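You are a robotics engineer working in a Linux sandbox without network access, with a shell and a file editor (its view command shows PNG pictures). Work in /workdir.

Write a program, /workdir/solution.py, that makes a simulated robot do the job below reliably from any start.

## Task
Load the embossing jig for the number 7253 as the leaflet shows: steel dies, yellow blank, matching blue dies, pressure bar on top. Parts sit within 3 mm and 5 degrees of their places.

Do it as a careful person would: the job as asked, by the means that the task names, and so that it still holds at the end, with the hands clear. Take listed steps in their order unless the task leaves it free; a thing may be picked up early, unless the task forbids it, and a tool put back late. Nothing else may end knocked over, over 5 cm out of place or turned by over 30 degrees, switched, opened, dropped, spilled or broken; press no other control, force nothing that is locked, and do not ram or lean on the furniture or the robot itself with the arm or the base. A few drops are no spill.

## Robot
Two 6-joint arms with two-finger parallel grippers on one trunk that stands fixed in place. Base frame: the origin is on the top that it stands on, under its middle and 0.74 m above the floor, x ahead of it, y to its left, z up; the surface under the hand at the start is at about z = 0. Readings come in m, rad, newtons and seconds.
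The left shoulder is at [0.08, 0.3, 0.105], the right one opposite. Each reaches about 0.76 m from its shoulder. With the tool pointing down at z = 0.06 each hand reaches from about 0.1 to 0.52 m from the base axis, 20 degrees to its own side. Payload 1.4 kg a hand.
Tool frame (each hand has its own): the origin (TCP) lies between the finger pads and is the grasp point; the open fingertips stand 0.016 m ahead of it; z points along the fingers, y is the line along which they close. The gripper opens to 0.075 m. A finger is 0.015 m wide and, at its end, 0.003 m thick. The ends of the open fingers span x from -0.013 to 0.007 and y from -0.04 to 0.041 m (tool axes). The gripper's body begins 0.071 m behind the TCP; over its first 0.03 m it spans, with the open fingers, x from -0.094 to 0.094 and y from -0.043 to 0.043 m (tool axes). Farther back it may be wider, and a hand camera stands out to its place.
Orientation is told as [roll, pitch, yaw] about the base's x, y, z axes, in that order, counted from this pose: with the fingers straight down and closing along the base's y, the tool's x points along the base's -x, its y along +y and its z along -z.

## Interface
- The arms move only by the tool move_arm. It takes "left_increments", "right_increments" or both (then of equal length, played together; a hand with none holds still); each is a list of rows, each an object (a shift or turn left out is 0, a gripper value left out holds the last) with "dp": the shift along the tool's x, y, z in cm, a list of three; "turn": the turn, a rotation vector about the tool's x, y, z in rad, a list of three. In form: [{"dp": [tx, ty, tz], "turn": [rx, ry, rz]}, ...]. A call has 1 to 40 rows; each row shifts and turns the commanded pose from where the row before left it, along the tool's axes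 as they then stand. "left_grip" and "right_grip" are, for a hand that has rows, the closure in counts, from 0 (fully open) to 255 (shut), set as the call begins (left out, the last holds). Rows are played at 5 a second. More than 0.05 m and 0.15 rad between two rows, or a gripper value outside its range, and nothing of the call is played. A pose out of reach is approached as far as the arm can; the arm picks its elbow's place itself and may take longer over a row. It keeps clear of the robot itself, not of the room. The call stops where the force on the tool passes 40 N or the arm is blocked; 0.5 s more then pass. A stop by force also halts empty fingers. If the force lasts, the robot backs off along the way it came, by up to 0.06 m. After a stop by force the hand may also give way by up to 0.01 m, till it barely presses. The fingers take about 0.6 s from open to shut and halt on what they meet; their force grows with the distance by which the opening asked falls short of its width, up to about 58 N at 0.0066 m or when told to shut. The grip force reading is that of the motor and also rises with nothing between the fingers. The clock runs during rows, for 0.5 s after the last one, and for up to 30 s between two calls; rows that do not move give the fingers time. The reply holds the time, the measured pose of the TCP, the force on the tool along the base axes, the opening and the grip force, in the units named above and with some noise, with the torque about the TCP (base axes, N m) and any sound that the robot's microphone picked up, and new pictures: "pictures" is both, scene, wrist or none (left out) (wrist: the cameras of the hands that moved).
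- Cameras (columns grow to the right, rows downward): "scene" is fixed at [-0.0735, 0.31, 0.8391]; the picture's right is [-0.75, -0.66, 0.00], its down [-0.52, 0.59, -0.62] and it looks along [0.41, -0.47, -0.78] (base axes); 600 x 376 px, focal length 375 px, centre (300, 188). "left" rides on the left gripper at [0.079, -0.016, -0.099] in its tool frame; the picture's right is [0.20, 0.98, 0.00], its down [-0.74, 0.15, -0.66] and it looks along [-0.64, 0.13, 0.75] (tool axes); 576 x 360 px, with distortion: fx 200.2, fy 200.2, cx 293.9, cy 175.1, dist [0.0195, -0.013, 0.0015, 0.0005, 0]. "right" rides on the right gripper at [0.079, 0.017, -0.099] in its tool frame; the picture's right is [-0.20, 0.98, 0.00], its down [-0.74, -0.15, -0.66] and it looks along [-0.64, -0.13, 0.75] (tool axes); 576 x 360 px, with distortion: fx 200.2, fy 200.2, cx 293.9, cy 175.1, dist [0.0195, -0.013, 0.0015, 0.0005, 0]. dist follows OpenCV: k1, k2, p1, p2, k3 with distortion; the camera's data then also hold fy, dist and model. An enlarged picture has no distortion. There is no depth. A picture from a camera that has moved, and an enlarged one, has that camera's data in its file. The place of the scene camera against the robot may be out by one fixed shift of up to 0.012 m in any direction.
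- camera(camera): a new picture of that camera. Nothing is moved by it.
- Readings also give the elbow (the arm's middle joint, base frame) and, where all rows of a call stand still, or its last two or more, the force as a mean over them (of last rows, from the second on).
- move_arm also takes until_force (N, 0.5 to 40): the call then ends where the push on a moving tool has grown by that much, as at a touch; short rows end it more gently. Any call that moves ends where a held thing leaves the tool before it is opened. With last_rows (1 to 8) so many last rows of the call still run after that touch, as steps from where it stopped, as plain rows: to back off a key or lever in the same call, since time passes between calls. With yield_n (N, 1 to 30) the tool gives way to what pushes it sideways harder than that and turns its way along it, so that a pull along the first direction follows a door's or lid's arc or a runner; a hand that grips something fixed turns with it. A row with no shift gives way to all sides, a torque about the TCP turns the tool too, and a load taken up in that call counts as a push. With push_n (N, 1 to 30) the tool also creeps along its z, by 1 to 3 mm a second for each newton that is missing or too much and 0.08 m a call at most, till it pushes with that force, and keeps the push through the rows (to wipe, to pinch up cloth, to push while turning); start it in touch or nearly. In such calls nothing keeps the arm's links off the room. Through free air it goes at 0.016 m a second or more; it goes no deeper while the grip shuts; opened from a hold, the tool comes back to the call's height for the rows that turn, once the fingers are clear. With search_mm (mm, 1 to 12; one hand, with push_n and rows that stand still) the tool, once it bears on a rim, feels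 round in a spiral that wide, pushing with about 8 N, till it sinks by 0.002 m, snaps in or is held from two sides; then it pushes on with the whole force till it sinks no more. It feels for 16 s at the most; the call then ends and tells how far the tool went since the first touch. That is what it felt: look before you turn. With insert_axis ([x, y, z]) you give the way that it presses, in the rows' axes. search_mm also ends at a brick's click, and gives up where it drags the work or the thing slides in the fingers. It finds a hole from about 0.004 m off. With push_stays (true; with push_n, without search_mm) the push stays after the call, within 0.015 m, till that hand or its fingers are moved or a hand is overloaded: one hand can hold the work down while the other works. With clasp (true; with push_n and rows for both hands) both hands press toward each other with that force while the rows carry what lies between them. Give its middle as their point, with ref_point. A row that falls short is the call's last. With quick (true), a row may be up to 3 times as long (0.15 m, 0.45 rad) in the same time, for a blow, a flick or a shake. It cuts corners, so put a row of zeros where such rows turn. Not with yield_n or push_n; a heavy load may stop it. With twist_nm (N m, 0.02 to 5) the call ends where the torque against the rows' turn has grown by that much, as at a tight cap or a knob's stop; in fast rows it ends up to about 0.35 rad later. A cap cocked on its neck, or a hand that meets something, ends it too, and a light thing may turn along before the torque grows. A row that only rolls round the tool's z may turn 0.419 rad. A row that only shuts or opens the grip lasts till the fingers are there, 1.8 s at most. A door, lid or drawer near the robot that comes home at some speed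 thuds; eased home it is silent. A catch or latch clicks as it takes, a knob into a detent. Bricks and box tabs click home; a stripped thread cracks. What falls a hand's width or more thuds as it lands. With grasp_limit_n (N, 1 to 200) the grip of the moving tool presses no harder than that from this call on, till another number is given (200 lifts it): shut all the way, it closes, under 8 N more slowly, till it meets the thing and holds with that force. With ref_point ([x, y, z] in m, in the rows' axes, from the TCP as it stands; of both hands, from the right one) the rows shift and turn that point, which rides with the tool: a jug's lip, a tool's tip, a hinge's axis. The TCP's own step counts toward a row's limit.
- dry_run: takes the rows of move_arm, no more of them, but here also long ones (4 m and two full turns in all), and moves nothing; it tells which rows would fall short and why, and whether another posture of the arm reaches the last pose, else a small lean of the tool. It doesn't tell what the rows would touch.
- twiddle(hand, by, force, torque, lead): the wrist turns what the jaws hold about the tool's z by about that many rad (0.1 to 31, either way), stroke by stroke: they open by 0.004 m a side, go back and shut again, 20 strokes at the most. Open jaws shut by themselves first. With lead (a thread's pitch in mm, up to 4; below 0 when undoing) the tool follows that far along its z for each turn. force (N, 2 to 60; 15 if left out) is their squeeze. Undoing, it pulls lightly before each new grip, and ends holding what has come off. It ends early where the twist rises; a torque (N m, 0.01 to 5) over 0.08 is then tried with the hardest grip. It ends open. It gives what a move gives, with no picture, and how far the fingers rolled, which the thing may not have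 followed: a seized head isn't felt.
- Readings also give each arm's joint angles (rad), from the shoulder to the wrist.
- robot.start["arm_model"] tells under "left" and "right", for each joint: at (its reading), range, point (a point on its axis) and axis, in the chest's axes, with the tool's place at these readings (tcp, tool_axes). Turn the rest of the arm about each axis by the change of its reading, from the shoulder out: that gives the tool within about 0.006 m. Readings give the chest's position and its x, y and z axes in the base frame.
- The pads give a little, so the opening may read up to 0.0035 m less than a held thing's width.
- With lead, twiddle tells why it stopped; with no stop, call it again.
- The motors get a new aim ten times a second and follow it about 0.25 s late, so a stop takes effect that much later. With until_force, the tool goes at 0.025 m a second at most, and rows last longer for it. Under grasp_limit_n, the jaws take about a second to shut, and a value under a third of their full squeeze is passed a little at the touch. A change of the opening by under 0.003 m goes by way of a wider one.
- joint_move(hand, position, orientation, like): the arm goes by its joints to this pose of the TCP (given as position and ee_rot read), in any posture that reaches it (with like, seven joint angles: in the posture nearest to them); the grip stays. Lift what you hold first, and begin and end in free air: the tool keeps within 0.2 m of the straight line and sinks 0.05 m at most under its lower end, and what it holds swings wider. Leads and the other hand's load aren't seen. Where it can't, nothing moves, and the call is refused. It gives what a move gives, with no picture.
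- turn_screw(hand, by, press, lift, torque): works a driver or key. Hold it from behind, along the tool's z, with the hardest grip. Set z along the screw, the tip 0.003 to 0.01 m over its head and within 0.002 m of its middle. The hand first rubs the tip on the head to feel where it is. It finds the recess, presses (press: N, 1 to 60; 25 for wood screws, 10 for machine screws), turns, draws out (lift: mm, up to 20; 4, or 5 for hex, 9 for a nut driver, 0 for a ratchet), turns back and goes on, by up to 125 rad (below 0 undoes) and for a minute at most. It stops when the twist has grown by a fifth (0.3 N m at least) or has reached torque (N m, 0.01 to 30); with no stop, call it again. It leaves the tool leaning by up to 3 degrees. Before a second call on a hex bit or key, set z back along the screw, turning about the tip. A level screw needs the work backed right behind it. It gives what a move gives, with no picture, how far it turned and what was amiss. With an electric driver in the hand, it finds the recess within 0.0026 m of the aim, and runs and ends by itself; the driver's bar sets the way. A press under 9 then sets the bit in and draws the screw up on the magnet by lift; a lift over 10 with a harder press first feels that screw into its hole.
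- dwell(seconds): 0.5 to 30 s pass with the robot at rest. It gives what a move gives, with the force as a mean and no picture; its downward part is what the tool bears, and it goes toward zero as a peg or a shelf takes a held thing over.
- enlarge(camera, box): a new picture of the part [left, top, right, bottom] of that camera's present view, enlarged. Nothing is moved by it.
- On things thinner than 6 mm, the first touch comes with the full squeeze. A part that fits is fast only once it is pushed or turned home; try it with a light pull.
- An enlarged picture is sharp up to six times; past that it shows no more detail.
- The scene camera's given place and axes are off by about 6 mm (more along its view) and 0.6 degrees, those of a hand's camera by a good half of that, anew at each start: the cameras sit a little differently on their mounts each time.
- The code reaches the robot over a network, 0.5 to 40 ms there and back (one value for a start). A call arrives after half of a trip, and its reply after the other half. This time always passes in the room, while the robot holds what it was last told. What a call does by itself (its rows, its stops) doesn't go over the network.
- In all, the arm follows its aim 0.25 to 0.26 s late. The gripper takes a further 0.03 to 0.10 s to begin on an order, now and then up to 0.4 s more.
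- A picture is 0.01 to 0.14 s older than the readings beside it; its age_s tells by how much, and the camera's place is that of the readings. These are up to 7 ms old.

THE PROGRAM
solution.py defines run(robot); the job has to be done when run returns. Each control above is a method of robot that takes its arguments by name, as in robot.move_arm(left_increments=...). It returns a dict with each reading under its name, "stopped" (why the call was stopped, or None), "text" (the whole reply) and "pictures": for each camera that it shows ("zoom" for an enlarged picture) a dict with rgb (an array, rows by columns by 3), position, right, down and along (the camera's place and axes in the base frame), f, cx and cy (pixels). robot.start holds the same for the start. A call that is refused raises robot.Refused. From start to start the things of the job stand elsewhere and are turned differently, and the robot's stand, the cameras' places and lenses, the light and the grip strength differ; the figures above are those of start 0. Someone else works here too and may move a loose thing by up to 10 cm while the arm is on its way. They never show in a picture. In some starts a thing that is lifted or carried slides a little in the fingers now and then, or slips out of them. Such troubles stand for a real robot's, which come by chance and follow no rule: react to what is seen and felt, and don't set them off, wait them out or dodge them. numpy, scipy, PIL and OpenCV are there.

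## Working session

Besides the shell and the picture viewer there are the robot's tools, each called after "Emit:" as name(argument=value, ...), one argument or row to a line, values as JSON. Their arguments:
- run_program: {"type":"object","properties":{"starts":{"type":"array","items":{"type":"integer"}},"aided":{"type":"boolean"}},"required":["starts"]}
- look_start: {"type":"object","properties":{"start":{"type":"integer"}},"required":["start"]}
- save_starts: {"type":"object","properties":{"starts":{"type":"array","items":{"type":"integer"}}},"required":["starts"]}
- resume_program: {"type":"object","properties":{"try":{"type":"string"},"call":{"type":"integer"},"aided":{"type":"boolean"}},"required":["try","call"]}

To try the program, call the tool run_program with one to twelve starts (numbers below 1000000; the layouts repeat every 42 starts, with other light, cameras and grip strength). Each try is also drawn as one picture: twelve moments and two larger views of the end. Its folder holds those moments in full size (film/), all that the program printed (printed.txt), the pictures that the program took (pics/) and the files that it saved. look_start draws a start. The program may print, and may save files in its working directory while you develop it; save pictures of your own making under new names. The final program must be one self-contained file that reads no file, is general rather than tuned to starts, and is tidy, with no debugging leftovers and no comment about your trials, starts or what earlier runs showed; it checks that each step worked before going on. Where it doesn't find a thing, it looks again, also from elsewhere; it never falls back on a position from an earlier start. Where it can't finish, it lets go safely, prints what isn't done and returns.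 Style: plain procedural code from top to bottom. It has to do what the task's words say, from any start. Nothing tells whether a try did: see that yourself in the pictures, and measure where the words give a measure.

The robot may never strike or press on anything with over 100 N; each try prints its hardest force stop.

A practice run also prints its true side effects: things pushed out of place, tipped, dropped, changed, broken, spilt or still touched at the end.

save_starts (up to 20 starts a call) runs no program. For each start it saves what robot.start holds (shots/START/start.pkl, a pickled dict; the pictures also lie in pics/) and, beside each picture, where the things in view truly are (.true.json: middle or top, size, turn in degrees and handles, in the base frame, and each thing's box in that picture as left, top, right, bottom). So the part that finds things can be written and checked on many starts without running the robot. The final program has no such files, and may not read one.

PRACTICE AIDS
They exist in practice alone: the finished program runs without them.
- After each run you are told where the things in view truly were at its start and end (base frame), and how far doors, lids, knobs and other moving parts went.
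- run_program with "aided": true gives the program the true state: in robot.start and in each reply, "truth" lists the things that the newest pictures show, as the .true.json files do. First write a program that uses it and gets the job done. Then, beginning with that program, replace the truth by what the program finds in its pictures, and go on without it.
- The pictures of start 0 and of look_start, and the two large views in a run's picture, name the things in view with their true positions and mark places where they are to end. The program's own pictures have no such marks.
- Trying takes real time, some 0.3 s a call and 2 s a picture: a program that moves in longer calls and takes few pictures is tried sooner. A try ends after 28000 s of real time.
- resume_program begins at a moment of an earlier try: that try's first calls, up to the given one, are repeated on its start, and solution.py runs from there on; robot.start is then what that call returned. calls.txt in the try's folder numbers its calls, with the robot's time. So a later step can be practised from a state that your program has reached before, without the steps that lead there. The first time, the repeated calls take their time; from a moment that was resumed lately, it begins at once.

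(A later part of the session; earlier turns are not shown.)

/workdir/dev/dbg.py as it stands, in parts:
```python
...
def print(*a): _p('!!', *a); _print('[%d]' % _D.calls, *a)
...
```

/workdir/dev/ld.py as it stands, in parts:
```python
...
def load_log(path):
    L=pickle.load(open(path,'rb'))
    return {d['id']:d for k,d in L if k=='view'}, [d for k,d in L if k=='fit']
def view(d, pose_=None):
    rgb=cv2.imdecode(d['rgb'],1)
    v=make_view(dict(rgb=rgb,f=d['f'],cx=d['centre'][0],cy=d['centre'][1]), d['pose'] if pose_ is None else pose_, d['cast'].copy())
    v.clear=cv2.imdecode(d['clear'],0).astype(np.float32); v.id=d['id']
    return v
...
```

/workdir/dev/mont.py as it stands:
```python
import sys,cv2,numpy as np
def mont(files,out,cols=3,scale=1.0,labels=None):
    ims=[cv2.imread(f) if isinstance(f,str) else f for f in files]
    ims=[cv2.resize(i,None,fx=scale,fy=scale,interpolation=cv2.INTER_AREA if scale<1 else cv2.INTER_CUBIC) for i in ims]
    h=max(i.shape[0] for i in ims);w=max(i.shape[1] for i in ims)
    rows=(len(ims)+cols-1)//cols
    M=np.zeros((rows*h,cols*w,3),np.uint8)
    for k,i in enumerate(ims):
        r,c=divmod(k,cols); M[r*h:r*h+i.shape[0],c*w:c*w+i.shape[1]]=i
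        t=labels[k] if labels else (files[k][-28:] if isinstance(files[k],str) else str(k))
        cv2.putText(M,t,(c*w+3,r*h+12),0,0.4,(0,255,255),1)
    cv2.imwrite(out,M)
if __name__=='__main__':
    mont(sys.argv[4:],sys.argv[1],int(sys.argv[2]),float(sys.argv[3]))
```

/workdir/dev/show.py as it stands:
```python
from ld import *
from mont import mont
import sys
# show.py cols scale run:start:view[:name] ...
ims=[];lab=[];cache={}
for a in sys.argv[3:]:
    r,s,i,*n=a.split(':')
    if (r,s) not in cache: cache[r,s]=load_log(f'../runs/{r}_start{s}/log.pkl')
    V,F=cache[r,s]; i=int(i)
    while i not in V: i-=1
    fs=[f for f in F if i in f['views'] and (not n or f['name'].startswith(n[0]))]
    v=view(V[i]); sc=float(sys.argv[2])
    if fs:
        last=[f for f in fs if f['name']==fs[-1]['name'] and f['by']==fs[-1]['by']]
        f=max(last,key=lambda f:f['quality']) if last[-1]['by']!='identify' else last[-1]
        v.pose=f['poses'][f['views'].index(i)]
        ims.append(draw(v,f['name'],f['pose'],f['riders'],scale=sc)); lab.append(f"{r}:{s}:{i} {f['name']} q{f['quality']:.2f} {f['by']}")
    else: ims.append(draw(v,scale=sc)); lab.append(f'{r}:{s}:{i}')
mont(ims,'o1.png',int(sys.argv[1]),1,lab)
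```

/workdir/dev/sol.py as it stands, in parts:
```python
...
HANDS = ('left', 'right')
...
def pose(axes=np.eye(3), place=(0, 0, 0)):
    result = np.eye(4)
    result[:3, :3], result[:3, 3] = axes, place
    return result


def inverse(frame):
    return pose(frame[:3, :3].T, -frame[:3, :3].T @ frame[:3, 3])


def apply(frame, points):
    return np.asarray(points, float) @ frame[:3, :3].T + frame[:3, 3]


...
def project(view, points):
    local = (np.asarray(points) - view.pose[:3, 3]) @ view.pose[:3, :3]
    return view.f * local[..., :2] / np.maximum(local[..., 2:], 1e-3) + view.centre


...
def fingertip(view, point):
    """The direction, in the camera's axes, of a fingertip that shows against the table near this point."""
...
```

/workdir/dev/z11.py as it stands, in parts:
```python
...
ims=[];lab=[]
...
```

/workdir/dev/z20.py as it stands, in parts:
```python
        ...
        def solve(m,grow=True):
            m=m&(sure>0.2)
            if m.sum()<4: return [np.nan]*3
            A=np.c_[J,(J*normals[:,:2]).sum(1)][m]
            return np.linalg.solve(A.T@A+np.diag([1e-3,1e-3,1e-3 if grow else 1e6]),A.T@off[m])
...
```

```bash
cd /workdir/runs; grep -E "mount|calib|SEATED|fingertips" 040_start63/dbg.txt | cut -c1-190; sed -n '/^\[1297/,/^\[1436/p' 040_start63/dbg.txt | cut -c1-190; cd ../dev; python show.py 3 1 040:63:1326 040:63:1325 040:63:1324 040:63:1323 040:63:1322 040:63:1321
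```

```text
[  9   17] mount left [  76.9  -24.7 -107.5]
[ 17   30] mount right [  79.    14.4 -101.7]
[ 37   68] calib left [ 0.  -0.4  0.4 -0.2  0.5  3.5  0.8 -0.2] [ 0.5  1.1 -1.2] [322.8 203.9   2.4] r[ 0.1 -1.4] y-152.6
[ 51   97] calib right [-0.   0.4  0.7  3.5  0.3 -3.4  0.9 -0.2] [15.6 -5.9 -2.1] [328.4 205.5   5.2] r[0.1 0. ] y-151.8
[278  490] SEATED steel 7 [-1.   1.1 -1.8] r[1.2 0.7] y0.0 q0.83 jig [329.4 205.3   6.6] r[ 0.1 -0. ] y-151.7 TRUE[327 209 z0 y-152 t0]
[322  534] SEATED steel 2 [-0.2 -0.2  0.1] r[-0.5  0.3] y-0.1 q0.87 jig [329.4 206.2   6.4] r[0.3 0.2] y-151.5 TRUE[327 209 z0 y-152 t0]
[394  612] SEATED steel 5 [-0.3 -0.   0.1] r[0.3 0.5] y0.0 q0.89 jig [329.4 205.2   6.5] r[0.1 0. ] y-151.6 TRUE[327 209 z0 y-152 t0]
[501  741] SEATED steel 3 [0.3 0.2 0.2] r[0.4 0.3] y-0.1 q0.88 jig [329.2 205.7   6.2] r[0.1 0.1] y-151.7 TRUE[327 209 z0 y-152 t0]
[729  946] SEATED blank [ 1.  -0.8  0.7] r[0.3 1.2] y-0.0 q1.00 jig [332.7 211.9   4.5] r[-0.1  0.6] y-151.7 TRUE[327 209 z0 y-152 t0]
[834 1059] SEATED blue 7 [-0.1 -0.3  0.6] r[0.1 0.3] y-0.0 q0.94 jig [329.7 205.2   4.6] r[ 0.1 -0. ] y-151.9 TRUE[327 209 z0 y-152 t0]
[927 1192] SEATED blue 2 [-0.4 -0.5  0.7] r[0.5 0.2] y0.2 q0.90 jig [330.1 206.2   4.7] r[0.3 0.2] y-151.7 TRUE[327 209 z0 y-152 t0]
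[996 1329] SEATED blue 5 [ 0.  -0.5  0.8] r[0.1 0.5] y0.2 q0.96 jig [330.  205.4   5. ] r[0.2 0.2] y-151.9 TRUE[327 209 z0 y-152 t0]
[1074 1492] SEATED blue 3 [ 0.1 -0.2  0.9] r[-0.3  1. ] y0.1 q0.96 jig [330.6 206.3   5.1] r[-0.2  0. ] y-151.6 TRUE[327 209 z0 y-152 t0]
[1297 1808]  held [ 7.  -0.6 23.2] n [-18.  -0. -98.] True w17.5
[1298 1809]  anchor left  [ 1.6 -1.6 17.1] [-0.  -1.1 -0.6  0.9  0.  -0.1] travel
[1303 1814]  both z [74.  69.8] rel [ 0.5  9.  24.9] r[ 1.  -1.3] y-0.1 q 0.93 0.81 Fz -4 in [ 7.4 -0.5 23.5] TRUE[323 204 z80 y-152 t5]
[1307 1817]  both z [74.2 69.2] rel [ 0.7  9.2 24.7] r[ 1.2 -1.2] y-0.0 q 0.90 0.81 Fz -4 in [ 7.6 -0.5 23.7] TRUE[323 204 z80 y-152 t5]
[1314 1823]  both z [63.5 60.8] rel [-0.2  0.1 15.2] r[ 0.7 -0.1] y-0.1 q 0.92 0.81 Fz -0 in [ 7.5 -0.6 23. ] TRUE[331 208 z71 y-152 t6]
[1321 1828]  both z [73.2 73. ] rel [ 1.8  0.3 26.1] r[0. 0.] y0.1 q 0.89 0.81 Fz -4 in [ 7.7 -0.6 23. ] TRUE[330 210 z81 y-152 t6]
[1329 1835]  both z [62.9 61.2] rel [-1.5 -1.3 15. ] r[0.4 0.1] y0.2 q 0.96 0.81 Fz 2 in [ 7.6 -0.7 22.6] TRUE[333 208 z71 y-152 t5]
[1336 1840]  both z [75.7 73.9] rel [ 1.7  3.1 27.8] r[0.4 0.1] y0.0 q 0.92 0.81 Fz -4 in [ 7.5 -0.7 22.8] TRUE[328 208 z83 y-152 t5]
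[1345 1848]  both z [64.1 62. ] rel [-1.6  2.1 16.1] r[0.5 0.3] y-0.2 q 0.94 0.81 Fz 1 in [ 7.3 -0.9 21.8] TRUE[330 206 z71 y-152 t5]
[1352 1853]  both z [74.4 75.4] rel [-0.5 -1.  27.9] r[-0.2  0. ] y0.0 q 0.90 0.82 Fz -4 in [ 7.5 -0.9 21.9] TRUE[332 208 z81 y-152 t5]
[1361 1862]  both z [63.1 62.4] rel [ 0.1 -2.9 15.7] r[ 0.2 -0.1] y0.1 q 0.90 0.81 Fz 3 in [ 7.4 -1.  21.5] TRUE[333 210 z71 y-152 t4]
[1368 1867]  both z [73.5 72.6] rel [ 3.  -0.3 26. ] r[ 0.2 -0.3] y0.1 q 0.90 0.81 Fz -4 in [ 6.9 -1.  21.6] TRUE[329 210 z81 y-152 t4]
[1376 1874]  both z [63.2 63. ] rel [-0.9 -0.8 16.1] r[0.  0.1] y0.1 q 0.92 0.81 Fz 1 in [ 6.9 -1.1 21.3] TRUE[331 208 z71 y-152 t4]
[1383 1879]  both z [76.  74.7] rel [ 2.   0.8 28.3] r[ 0.3 -0. ] y0.0 q 0.91 0.81 Fz -4 in [ 6.3 -1.  21.6] TRUE[328 209 z83 y-152 t4]
[1391 1887]  both z [69.1 68.7] rel [-0.6 -0.8 21.9] r[ 0.1 -0.1] y-0.1 q 0.93 1.00 Fz 3 in [ 4.9 -3.  15.9] TRUE[330 210 z71 y-152 t4]
[1399 1893]  both z [69.2 69.4] rel [ 1.6  0.4 22.3] r[-0. -0.] y0.1 q 0.96 0.81 Fz -4 in [ 5.5 -1.2 21.1] TRUE[328 209 z76 y-152 t4]
[1405 1899]  both z [63.4 63.6] rel [-1.2 -1.5 16.5] r[-0.   0.2] y0.2 q 0.93 0.81 Fz 3 in [ 5.5 -1.2 21.1] TRUE[330 207 z71 y-152 t4]
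[1412 1905]  both z [74.7 72.9] rel [ 2.   5.2 26.8] r[ 0.4 -0. ] y0.1 q 0.90 0.81 Fz -4 in [ 4.5 -1.1 21.5] TRUE[322 207 z80 y-152 t3]
[1420 1912]  both z [67.9 69. ] rel [-2.7  4.4 21.4] r[-0.3  0.1] y-0.3 q 0.90 0.99 Fz 4 in [ 3.3 -2.9 16.5] TRUE[324 204 z71 y-152 t3]
[1427 1917]  both z [75.5 75.1] rel [-0.8 -6.2 28.3] r[ 0.1 -0. ] y0.2 q 0.96 1.00 Fz -4 in [ 1.6 -2.9 16.9] TRUE[331 210 z77 y-152 t3]
[1435 1926]  both z [68.2 68.8] rel [ 0.6 -5.1 21.5] r[-0.1  0.4] y-0.0 q 0.92 1.00 Fz 6 in [ 1.6 -2.9 16.9] TRUE[329 211 z71 y-152 t3]
[1436 1927] !! The bar does not find its way over the pins.
```

View /workdir/dev/o1.png

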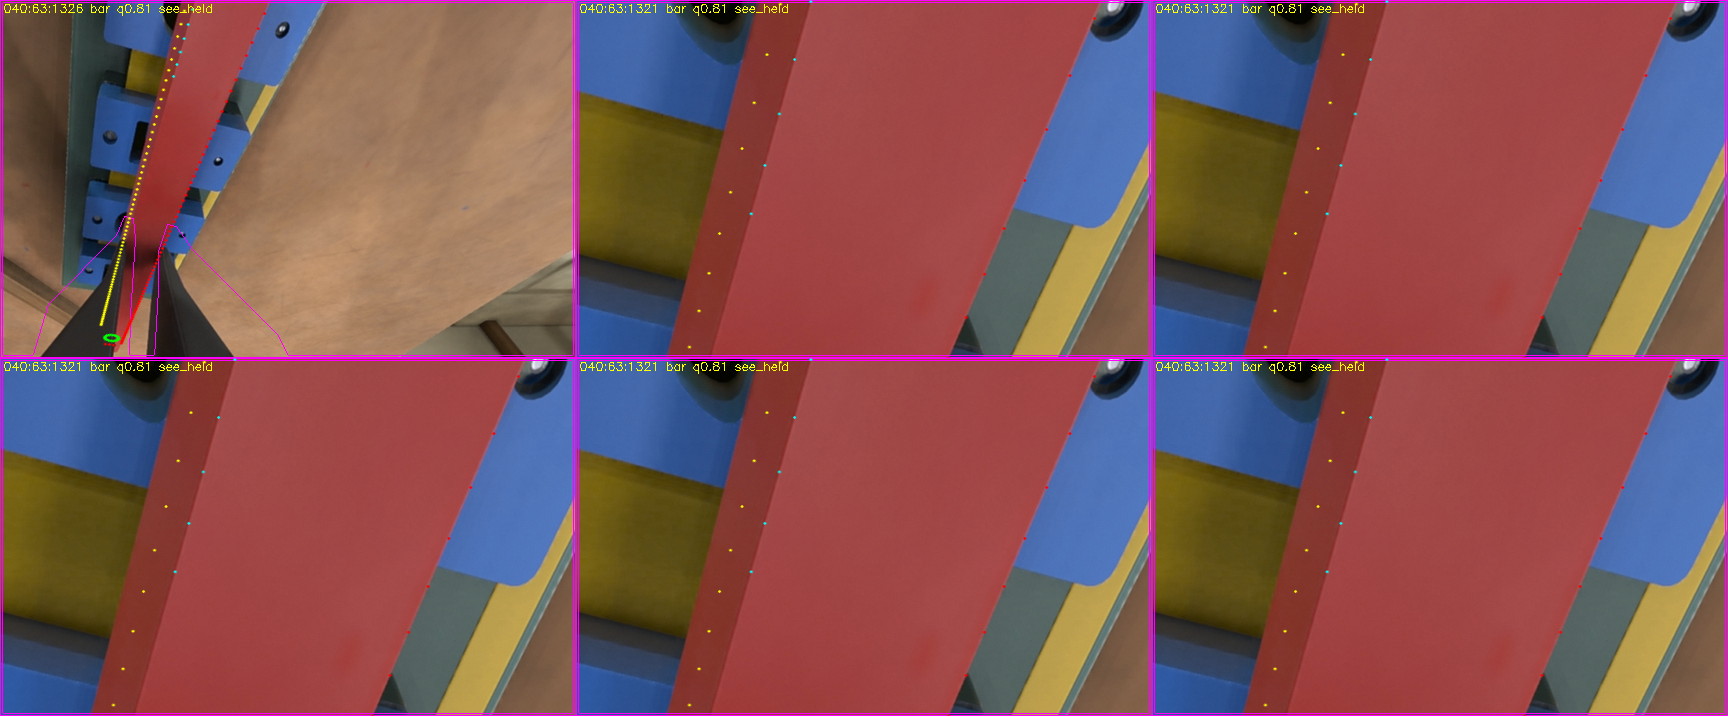

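```bash
cd /workdir/runs; sed -n '/^\[1713/,$p' 040_start63/dbg.txt | cut -c1-190; grep -h " held" 040_start63/dbg.txt | cut -c1-100 | head -14; cd ../dev; python show.py 3 1 040:63:1771:bar 040:63:1770:bar 040:63:1769:jig 040:63:1768:bar 040:63:1764:bar 040:63:9
```

```text
[1713 2217] !! The bar does not find its way over the pins.
[1716 2219]  held [-1.4 -2.  21.8] n [-50.   0. -86.] True w17.5
[1718 2222]  anchor left  [11.4 -1.3 17.3] [ 0.  -0.8 -1.4 -1.1  1.3 -0.2] travel
[1722 2227]  held [-1.7 -2.  22.1] n [-50.   1. -86.] True w17.5
[1730 2234]  aside
[1731 2234] GRASP bar left cost 0.4 span 18 z-axis [  0.   17.4 -98.5] at [379.9  60.8   0. ] r[-0.  0.] y150.1
[1734 2240]  sight [369.6  42.8  -1.6] r[-0.  0.] y150.2 TRUE[369 44 z0 y-120 t0] tool [   1.6 -127.5   92.5] q0.69
[1736 2242]  sight [368.   41.7  -1.6] r[-0.  0.] y150.1 TRUE[369 44 z0 y-120 t0] tool [-2.6 -3.6 59. ] q0.94
[1742 2245]  sight [368.5  43.7  -1.3] r[-0.  0.] y150.1 TRUE[369 44 z0 y-120 t0] tool [-0.4  3.  37.3] q0.97
[1747 2248]  sight [368.7  45.2  -0.9] r[-0.  0.] y150.3 TRUE[369 44 z0 y-120 t0] tool [-0.9  2.1 19.3] q0.96
[1752 2252]  held [ 2.8 -2.  18.5] n [-17.   0. -99.] True w17.5
[1757 2260]  both z [82.9 80. ] rel [-1.4 -0.2 34.5] r[0.7 0.9] y-0.3 q 0.92 1.00 Fz -3 in [ 1.7 -2.1 18.5] TRUE[322 207 z85 y28 t1]
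[1764 2265]  both z [73.9 73.2] rel [-0.6  1.7 26.5] r[0.2 0.3] y0.2 q 0.93 1.00 Fz -4 in [ 0.6 -2.1 18.7] TRUE[324 207 z78 y28 t0]
[1771 2273]  both z [67.2 66. ] rel [-0.1  0.4 19.6] r[ 0.3 -0.1] y-0.1 q 0.95 1.00 Fz 4 in [ 0.5 -2.1 18.6] TRUE[323 206 z71 y28 t0]
[1778 2279]  both z [72.9 73.7] rel [-1.3  0.3 26.3] r[-0.2  0.1] y0.0 q 0.94 1.00 Fz -3 in [-0.8 -2.  19.1] TRUE[321 206 z77 y28 t0]
[1785 2286]  both z [66.9 66. ] rel [-0.4  1.2 19.5] r[ 0.2 -0.1] y0.1 q 0.95 0.99 Fz 3 in [-0.8 -2.1 18.9] TRUE[322 206 z71 y28 t0]
[1793 2292]  both z [73.3 75. ] rel [ 0.2 -2.9 27.1] r[-0.4 -0.1] y0.0 q 0.91 0.99 Fz -3 in [-1.5 -2.  19.2] TRUE[318 203 z78 y28 t1]
[1801 2300] BUDGET
[1801 2300] end
[227  419]  held [-13.   -1.1  34.8] n [-68.  -0. -73.] True w31.4
[256  462]  held [-2.4 -1.8 20.7] n [   0.   -0. -100.] True w31.0
[298  507]  held [-1.6 -1.9 17.1] n [  -1.   -0. -100.] True w31.4
[339  549]  held [ 0.8 -1.8 20.2] n [-17.  -0. -98.] True w31.1
[370  588]  held [-1.8 -1.9 20.3] n [   0.   -0. -100.] True w30.7
[445  678]  held [ 3.4 -0.5 17.6] n [-68.   0. -73.] True w31.1
[448  687]  held [ 5.4 -0.6 19.7] n [-67.  -0. -74.] True w31.1
[476  712]  held [-1.8 -1.8 18.9] n [   0.   -0. -100.] True w31.3
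[579  801] MOVE stopped in row 6 (left hand): the held thing left the tool; the commanded pose is no
[579  801] !! The left arm was stopped: stopped in row 6 (left hand): the held thing left the tool; 
[661  867]  held [-40.8  -0.1  43.1] n [-62.   0. -79.] True w43.9
[694  901]  held [-52.3   0.1   5.8] n [ 19.  -0. -98.] True w43.7
[778  982]  held [-13.5  -0.1  27. ] n [-46.   1. -89.] True w30.6
[781  988]  held [-13.4  -0.   27. ] n [-46.   1. -89.] True w30.6
```

View /workdir/dev/o1.png

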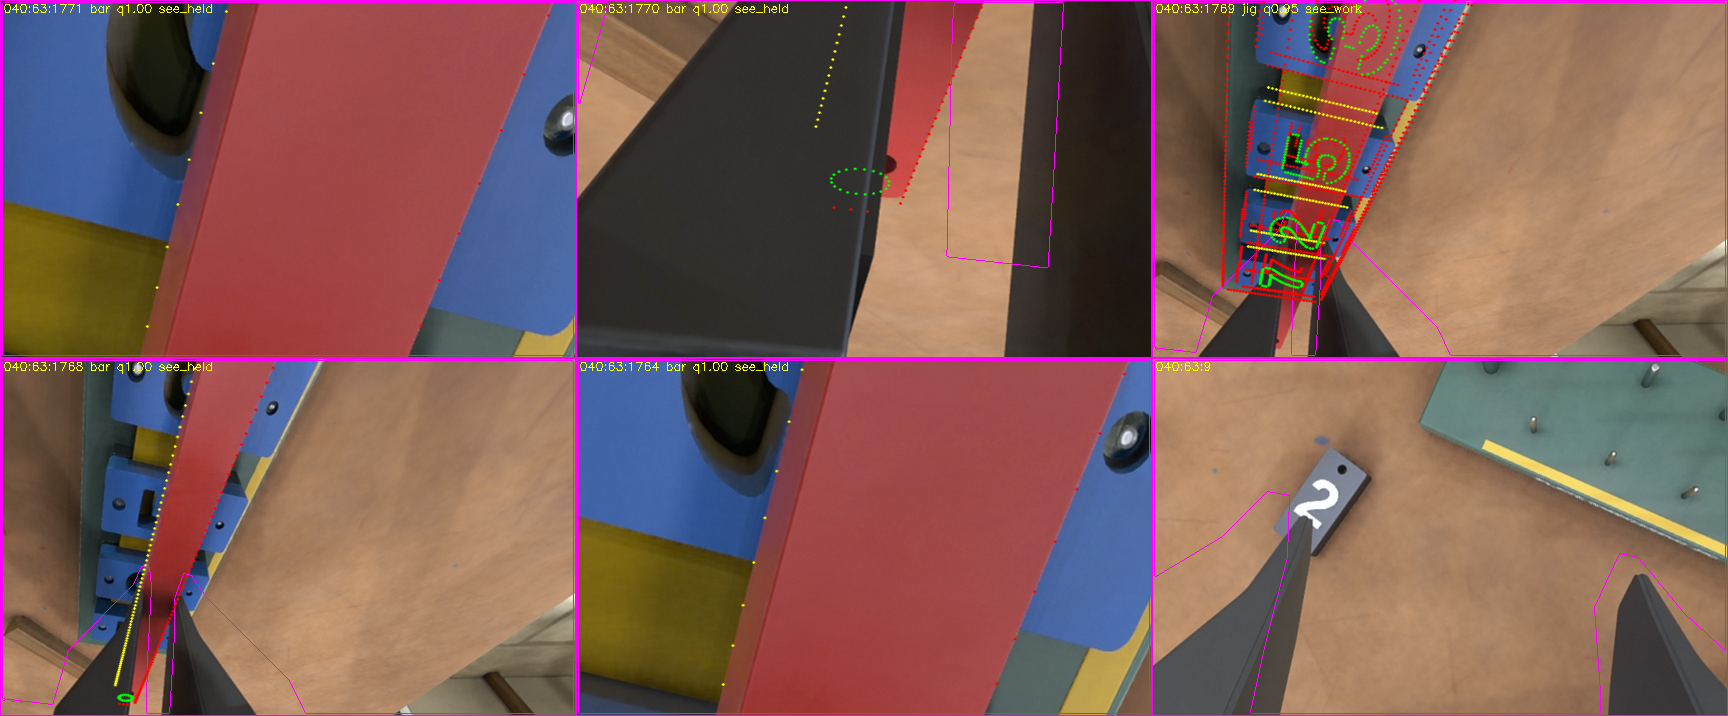

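```bash
cd /workdir/dev; cat > z38.py <<'E'
import glob,re,numpy as np
np.set_printoptions(precision=1, suppress=True, linewidth=170)
rows={}
for p in sorted(glob.glob('../runs/0[2-4]*/dbg.txt')):
    t=open(p).read(); s=int(p.split('start')[1].split('/')[0])
    M={h:np.array(v.split(),float) for h,v in re.findall(r'mount (\w+) \[(.*?)\]',t)}
    if len(M)<2: continue
    ys={'left':[],'right':[]}; h=None
    for l in t.split('\n'):
        m=re.search(r'GRASP (\w+)( \d)? (\w+) cost',l)
        if m: k,h=m[1],m[3]
        m=re.search(r' held \[(.*?)\] n',l)
        if m and k in('steel','blue'): ys[h].append(float(m[1].split()[1]))
    for h in M: rows[s,h]=(M[h]-[79,-16 if h=='left' else 17,-99], np.median(ys[h]) if ys[h] else np.nan,len(ys[h]))
A=np.array([[*v[0]*[1,-1 if k[1]=='left' else 1,1],v[1]] for k,v in rows.items()])
print(len(A),np.nanmean(A,0),np.nanstd(A,0)); print(np.sort(A[:,1])[-14:]); print(np.sort(A[~np.isnan(A[:,3]),3]))
for k,v in rows.items():
    if abs(v[1])>0.9 or np.linalg.norm(v[0])>9: print(k,v)
E
python z38.py; python show.py 3 1 040:63:5 040:63:7 040:63:9
```

```text
110 [ 0.  -0.5 -2.9  0. ] [3.2 2.2 3.2 0.3]
[1.8 1.8 1.9 2.1 2.1 2.2 2.2 2.3 2.4 2.5 2.6 3.3 3.8 8.7]
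[-1.9 -0.5 -0.3 -0.3 -0.3 -0.3 -0.2 -0.2 -0.2 -0.2 -0.2 -0.2 -0.2 -0.2 -0.2 -0.2 -0.2 -0.2 -0.2 -0.2 -0.2 -0.2 -0.2 -0.2 -0.2 -0.2 -0.2 -0.2 -0.2 -0.2 -0.2 -0.2 -0.2
 -0.1 -0.1 -0.1 -0.1 -0.1 -0.1 -0.1 -0.1 -0.1 -0.1 -0.1 -0.1 -0.1 -0.1 -0.1 -0.1 -0.1  0.   0.   0.1  0.1  0.1  0.1  0.1  0.2  0.2  0.2  0.2  0.2  0.2  0.2  0.2  0.2
  0.2  0.2  0.2  0.2  0.2  0.2  0.2  0.2  0.2  0.2  0.2  0.2  0.2  0.2  0.2  0.2  0.2  0.2  0.2  0.3  0.3  0.3  0.3  0.3  0.3  0.3  0.3  0.3  0.3  0.3  0.4  0.4  0.4
  1.1]
(7, 'left') (array([ 4.1, -3.3, -7.7]), np.float64(-0.15000000000000002), 4)
(26, 'left') (array([-0.8, -0.5, -0.4]), np.float64(1.1), 3)
(30, 'left') (array([ 3.9,  1. , -9.1]), np.float64(0.3), 7)
(45, 'right') (array([ 5.5,  3.8, -6.5]), np.float64(0.0), 9)
(52, 'left') (array([ 6.5,  0. , -9.9]), np.float64(0.2), 17)
(53, 'right') (array([ 6.8,  0.1, -9.4]), nan, 0)
(57, 'right') (array([ 6. ,  1.6, -9. ]), np.float64(-0.2), 12)
(63, 'left') (array([-2.1, -8.7, -8.5]), np.float64(-1.9), 16)
```

View /workdir/dev/o1.png

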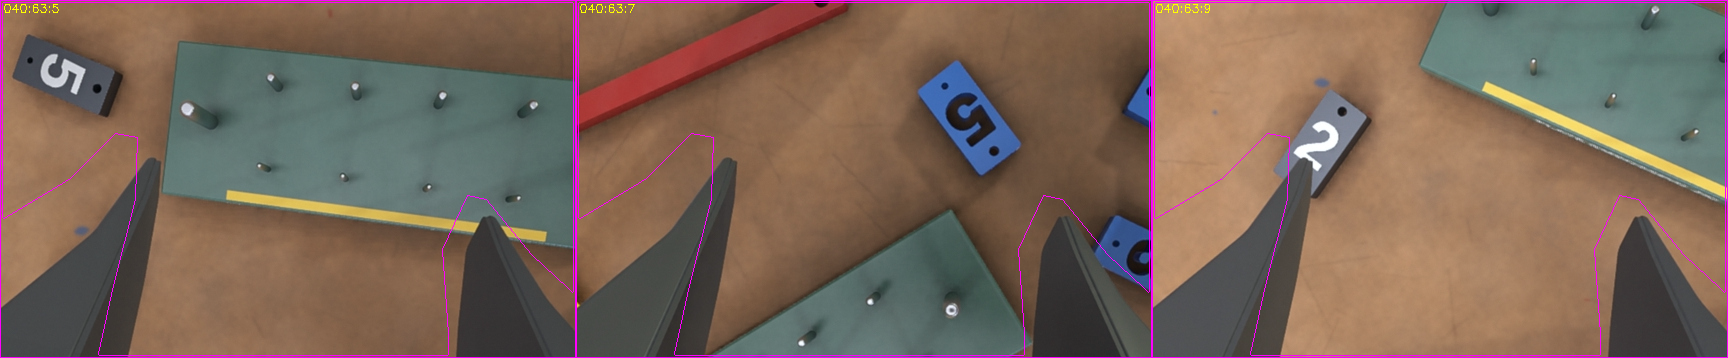

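```bash
cd /workdir/dev; cat > z39.py <<'E'
from ld import *
V,F=load_log('../runs/040_start63/log.pkl')
for i in sorted(V)[:6]:
    d=V[i]; v=view(d); tool=d['tool']; m=inverse(tool)@d['pose']
    if d['camera']!='left': continue
    for side in (-1,1):
        tip=np.array([0.006, side*(d['width']/2+0.002),0.013]); r=fingertip(v,apply(tool,tip))
        print(i,side,project(v,apply(tool,tip)), None if r is None else v.f*r[:2]/r[2]+v.centre)
E
python z39.py
```

```text
3 -1 [124.2 150.6] [152.  157.5]
3 1 [476.9 211.6] None
5 -1 [124.2 150.6] [152.5 157. ]
5 1 [476.9 211.6] None
7 -1 [124.2 150.6] [151.9 157.2]
7 1 [476.9 211.6] None
9 -1 [124.2 150.6] [179.8  88.5]
9 1 [476.9 211.6] [489.3 216. ]
```

```bash
cd /workdir/dev; cat > z40.py <<'E'
from ld import *
import glob
out=[]
for p in sorted(glob.glob('../runs/034*/log.pkl')+glob.glob('../runs/040*/log.pkl')+glob.glob('../runs/036*/log.pkl')+glob.glob('../runs/0[23]*start26/log.pkl')):
    V,F=load_log(p)
    first=min([f['views'][0] for f in F]+[999])
    for hand in HANDS:
        rays={-1:[],1:[]}
        for i in sorted(V):
            d=V[i]
            if i>=first-1 or i>30: break
            if d['camera']!=hand or d['f']<300: continue
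            v=view(d); tool=d['tool']; m=inverse(tool)@d['pose']
            tips={s:np.array([0.006, s*(d['width']/2+0.002),0.013]) for s in (-1,1)}
            for s in tips:
                r=fingertip(v,apply(tool,tips[s]))
                if r is not None: rays[s].append(np.eye(3)-np.outer(*[m[:3,:3]@r]*2))
        ms=[]
        for pair in product(*rays.values()):
            place=np.linalg.solve(sum(pair), sum(a@t for a,t in zip(pair,tips.values())))
            ms.append(round(1000*np.linalg.norm(pair[0]@(place-tips[-1])),2))
        out.append(ms[-1] if ms else -1)
        if ms and max(ms)>0.6: print(p,hand,ms)
print(np.sort(out))
E
python z40.py
```

```text
../runs/034_start7/log.pkl right [np.float64(6.21), np.float64(6.14), np.float64(6.16), np.float64(6.18), np.float64(6.18), np.float64(0.05), np.float64(0.02), np.float64(0.01), np.float64(0.03), np.float64(0.03)]
../runs/040_start63/log.pkl left [np.float64(0.04), np.float64(0.1), np.float64(0.07), np.float64(8.06)]
[-1.   0.   0.   0.   0.   0.   0.   0.   0.   0.   0.   0.   0.   0.   0.   0.   0.   0.   0.   0.   0.   0.   0.1  0.1  0.1  0.1  0.1  0.1  0.1  0.1  0.1  0.1  0.1
  0.1  0.1  0.1  0.1  0.1  0.1  0.1  0.1  0.1  0.1  0.2  0.2  0.2  0.2  0.2  0.2  0.2  0.2  0.2  0.2  0.2  0.2  0.2  0.2  0.2  0.3  0.3  0.3  0.3  0.4  0.5  0.5  8.1]
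```

```bash
cd /workdir/dev; grep -l "not seen its finger" ../runs/0[2-4]*/dbg.txt; grep -h "mount" ../runs/03[4-6]*/dbg.txt ../runs/040*/dbg.txt | awk '{print $2}' | tr -d ']' >/dev/null; grep -H "mount" ../runs/03[4-6]*/dbg.txt ../runs/040*/dbg.txt | sed 's/.*runs.//' | awk -F'[][]' '{split($2,a," "); if (a[1]>20 || ($3 ~ /left/ && a[1]>10)) print}'
```

```text
../runs/021_start17/dbg.txt
../runs/028_start28/dbg.txt
../runs/028_start9/dbg.txt
../runs/030_start19/dbg.txt
../runs/032_start19/dbg.txt
```

```bash
cd /workdir/dev; cat > z41.py <<'E'
from ld import *
import glob
for p in ['021_start17','028_start28','028_start9','030_start19','032_start19']:
    t=open(f'../runs/{p}/dbg.txt').read(); hand='left' if 'left camera has not' in t else 'right'
    V,F=load_log(f'../runs/{p}/log.pkl'); first=min([f['views'][0] for f in F]+[999]); res=[]
    for i in sorted(V):
        d=V[i]
        if i>=first-1 or i>40: break
        if d['camera']!=hand or d['f']<300: continue
        v=view(d); tool=d['tool']
        res.append((i,[fingertip(v,apply(tool,np.array([0.006, s*(d['width']/2+0.002),0.013]))) is not None for s in (-1,1)]))
    print(p,hand,res, 'loaded' in t[-200:])
E
python z41.py
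```

```text
021_start17 left [(3, [False, False]), (5, [True, True]), (7, [True, False]), (9, [False, False]), (11, [True, True]), (13, [True, True]), (15, [True, True])] True
028_start28 left [(3, [True, False]), (5, [True, True]), (7, [False, False]), (9, [True, True]), (11, [True, True]), (13, [True, True]), (15, [True, True])] FalseTraceback (most recent call last):
  File "/workdir/dev/z41.py", line 5, in <module>
    V,F=load_log(f'../runs/{p}/log.pkl'); first=min([f['views'][0] for f in F]+[999]); res=[]
        ~~~~~~~~^^^^^^^^^^^^^^^^^^^^^^^^
  File "/workdir/dev/ld.py", line 6, in load_log
    L=pickle.load(open(path,'rb'))
                  ~~~~^^^^^^^^^^^
FileNotFoundError: [Errno 2] No such file or directory: '../runs/028_start9/log.pkl'
```

```bash
cd /workdir/dev; sed -i "s/'021_start17','028_start28','028_start9',//" z41.py; python z41.py; python - <<'E'
from ld import *
from mont import mont
t=open('../runs/032_start19/dbg.txt').read(); print(t[:400])
E
```

```text
030_start19 right [(9, [False, False]), (11, [False, True]), (13, [False, True]), (15, [False, True]), (17, [False, True]), (19, [False, True]), (21, [False, True])] False
032_start19 right [(9, [False, False]), (11, [False, True]), (13, [False, True]), (15, [False, True]), (17, [False, True]), (19, [False, True]), (21, [False, True])] True
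[  5    6] mount left [  80.5  -14.  -100.5]
[ 21   26] !! The right camera has not seen its fingertips; its place is taken as given.
[ 21   26] mount right [ 79.2  16.2 -99.1]
[ 50   68] calib left [-0.1  0.2  0.6 -1.9 -1.2  5.6  0.7 -0.2] [-6.1  8.5 -3.5] [ 195.3 -213.     5. ] r[ 0.  -0.2] y90.5
[ 64   93] calib right [ 0.3  0.6  1.7 -1.3 -1.7 -0.7  1.  -0.1] [-0.7 -0.7 13.6] [ 198.9 -213.6    
```

```bash
cd /workdir/dev; cat > z42.py <<'E'
from ld import *
import sol
V,F=load_log('../runs/032_start19/log.pkl'); ims=[]
for i in (11,13,15,17):
    d=V[i]; v=view(d); point=apply(d['tool'],np.array([0.006, -(d['width']/2+0.002),0.013])); view_=v
    size = int(0.016 * v.f / np.linalg.norm(point - v.pose[:3, 3]))
    left, top = np.maximum(project(v, point) - size, 0).astype(int)
    window = np.s_[top:top + 2 * size, left:left + 2 * size]
    table, warmth = v.maps['table'][window] > 0.5, v.rgb[window][..., 0] - v.rgb[window][..., 2]
    cool = cv2.resize(warmth, None, fx=4, fy=4, interpolation=cv2.INTER_CUBIC) < 0.55 * np.median(warmth[table])
    labels = cv2.connectedComponents(cool.astype(np.uint8))[1]
    rows, columns = np.nonzero(labels == 1 + np.bincount(labels[-1], minlength=2)[1:].argmax())
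    mm = size / 4
    print(i,table.mean(),np.median(warmth[table]),[np.sum(rows == rows.min(initial=10000) + int(depth * mm)) / mm for depth in (1, 4, 7)])
    a=cv2.resize(v.rgb[window][...,::-1].astype(np.uint8),(300,300),interpolation=cv2.INTER_CUBIC); ims.append(np.vstack([a,cv2.resize(np.dstack([cool]*3).astype(np.uint8)*255,(300,300))]))
cv2.imwrite('o1.png',np.hstack(ims))
E
python z42.py
```

```text
11 0.49609733700642794 68.0 [np.float64(1.878787878787879), np.float64(1.7575757575757576), np.float64(2.5454545454545454)]
13 0.2007001836547291 68.0 [np.float64(24.181818181818183), np.float64(24.484848484848484), np.float64(24.78787878787879)]
15 0.5447658402203857 59.0 [np.float64(3.757575757575758), np.float64(9.393939393939394), np.float64(12.787878787878787)]
17 0.34710743801652894 63.0 [np.float64(10.787878787878787), np.float64(12.242424242424242), np.float64(13.151515151515152)]
```

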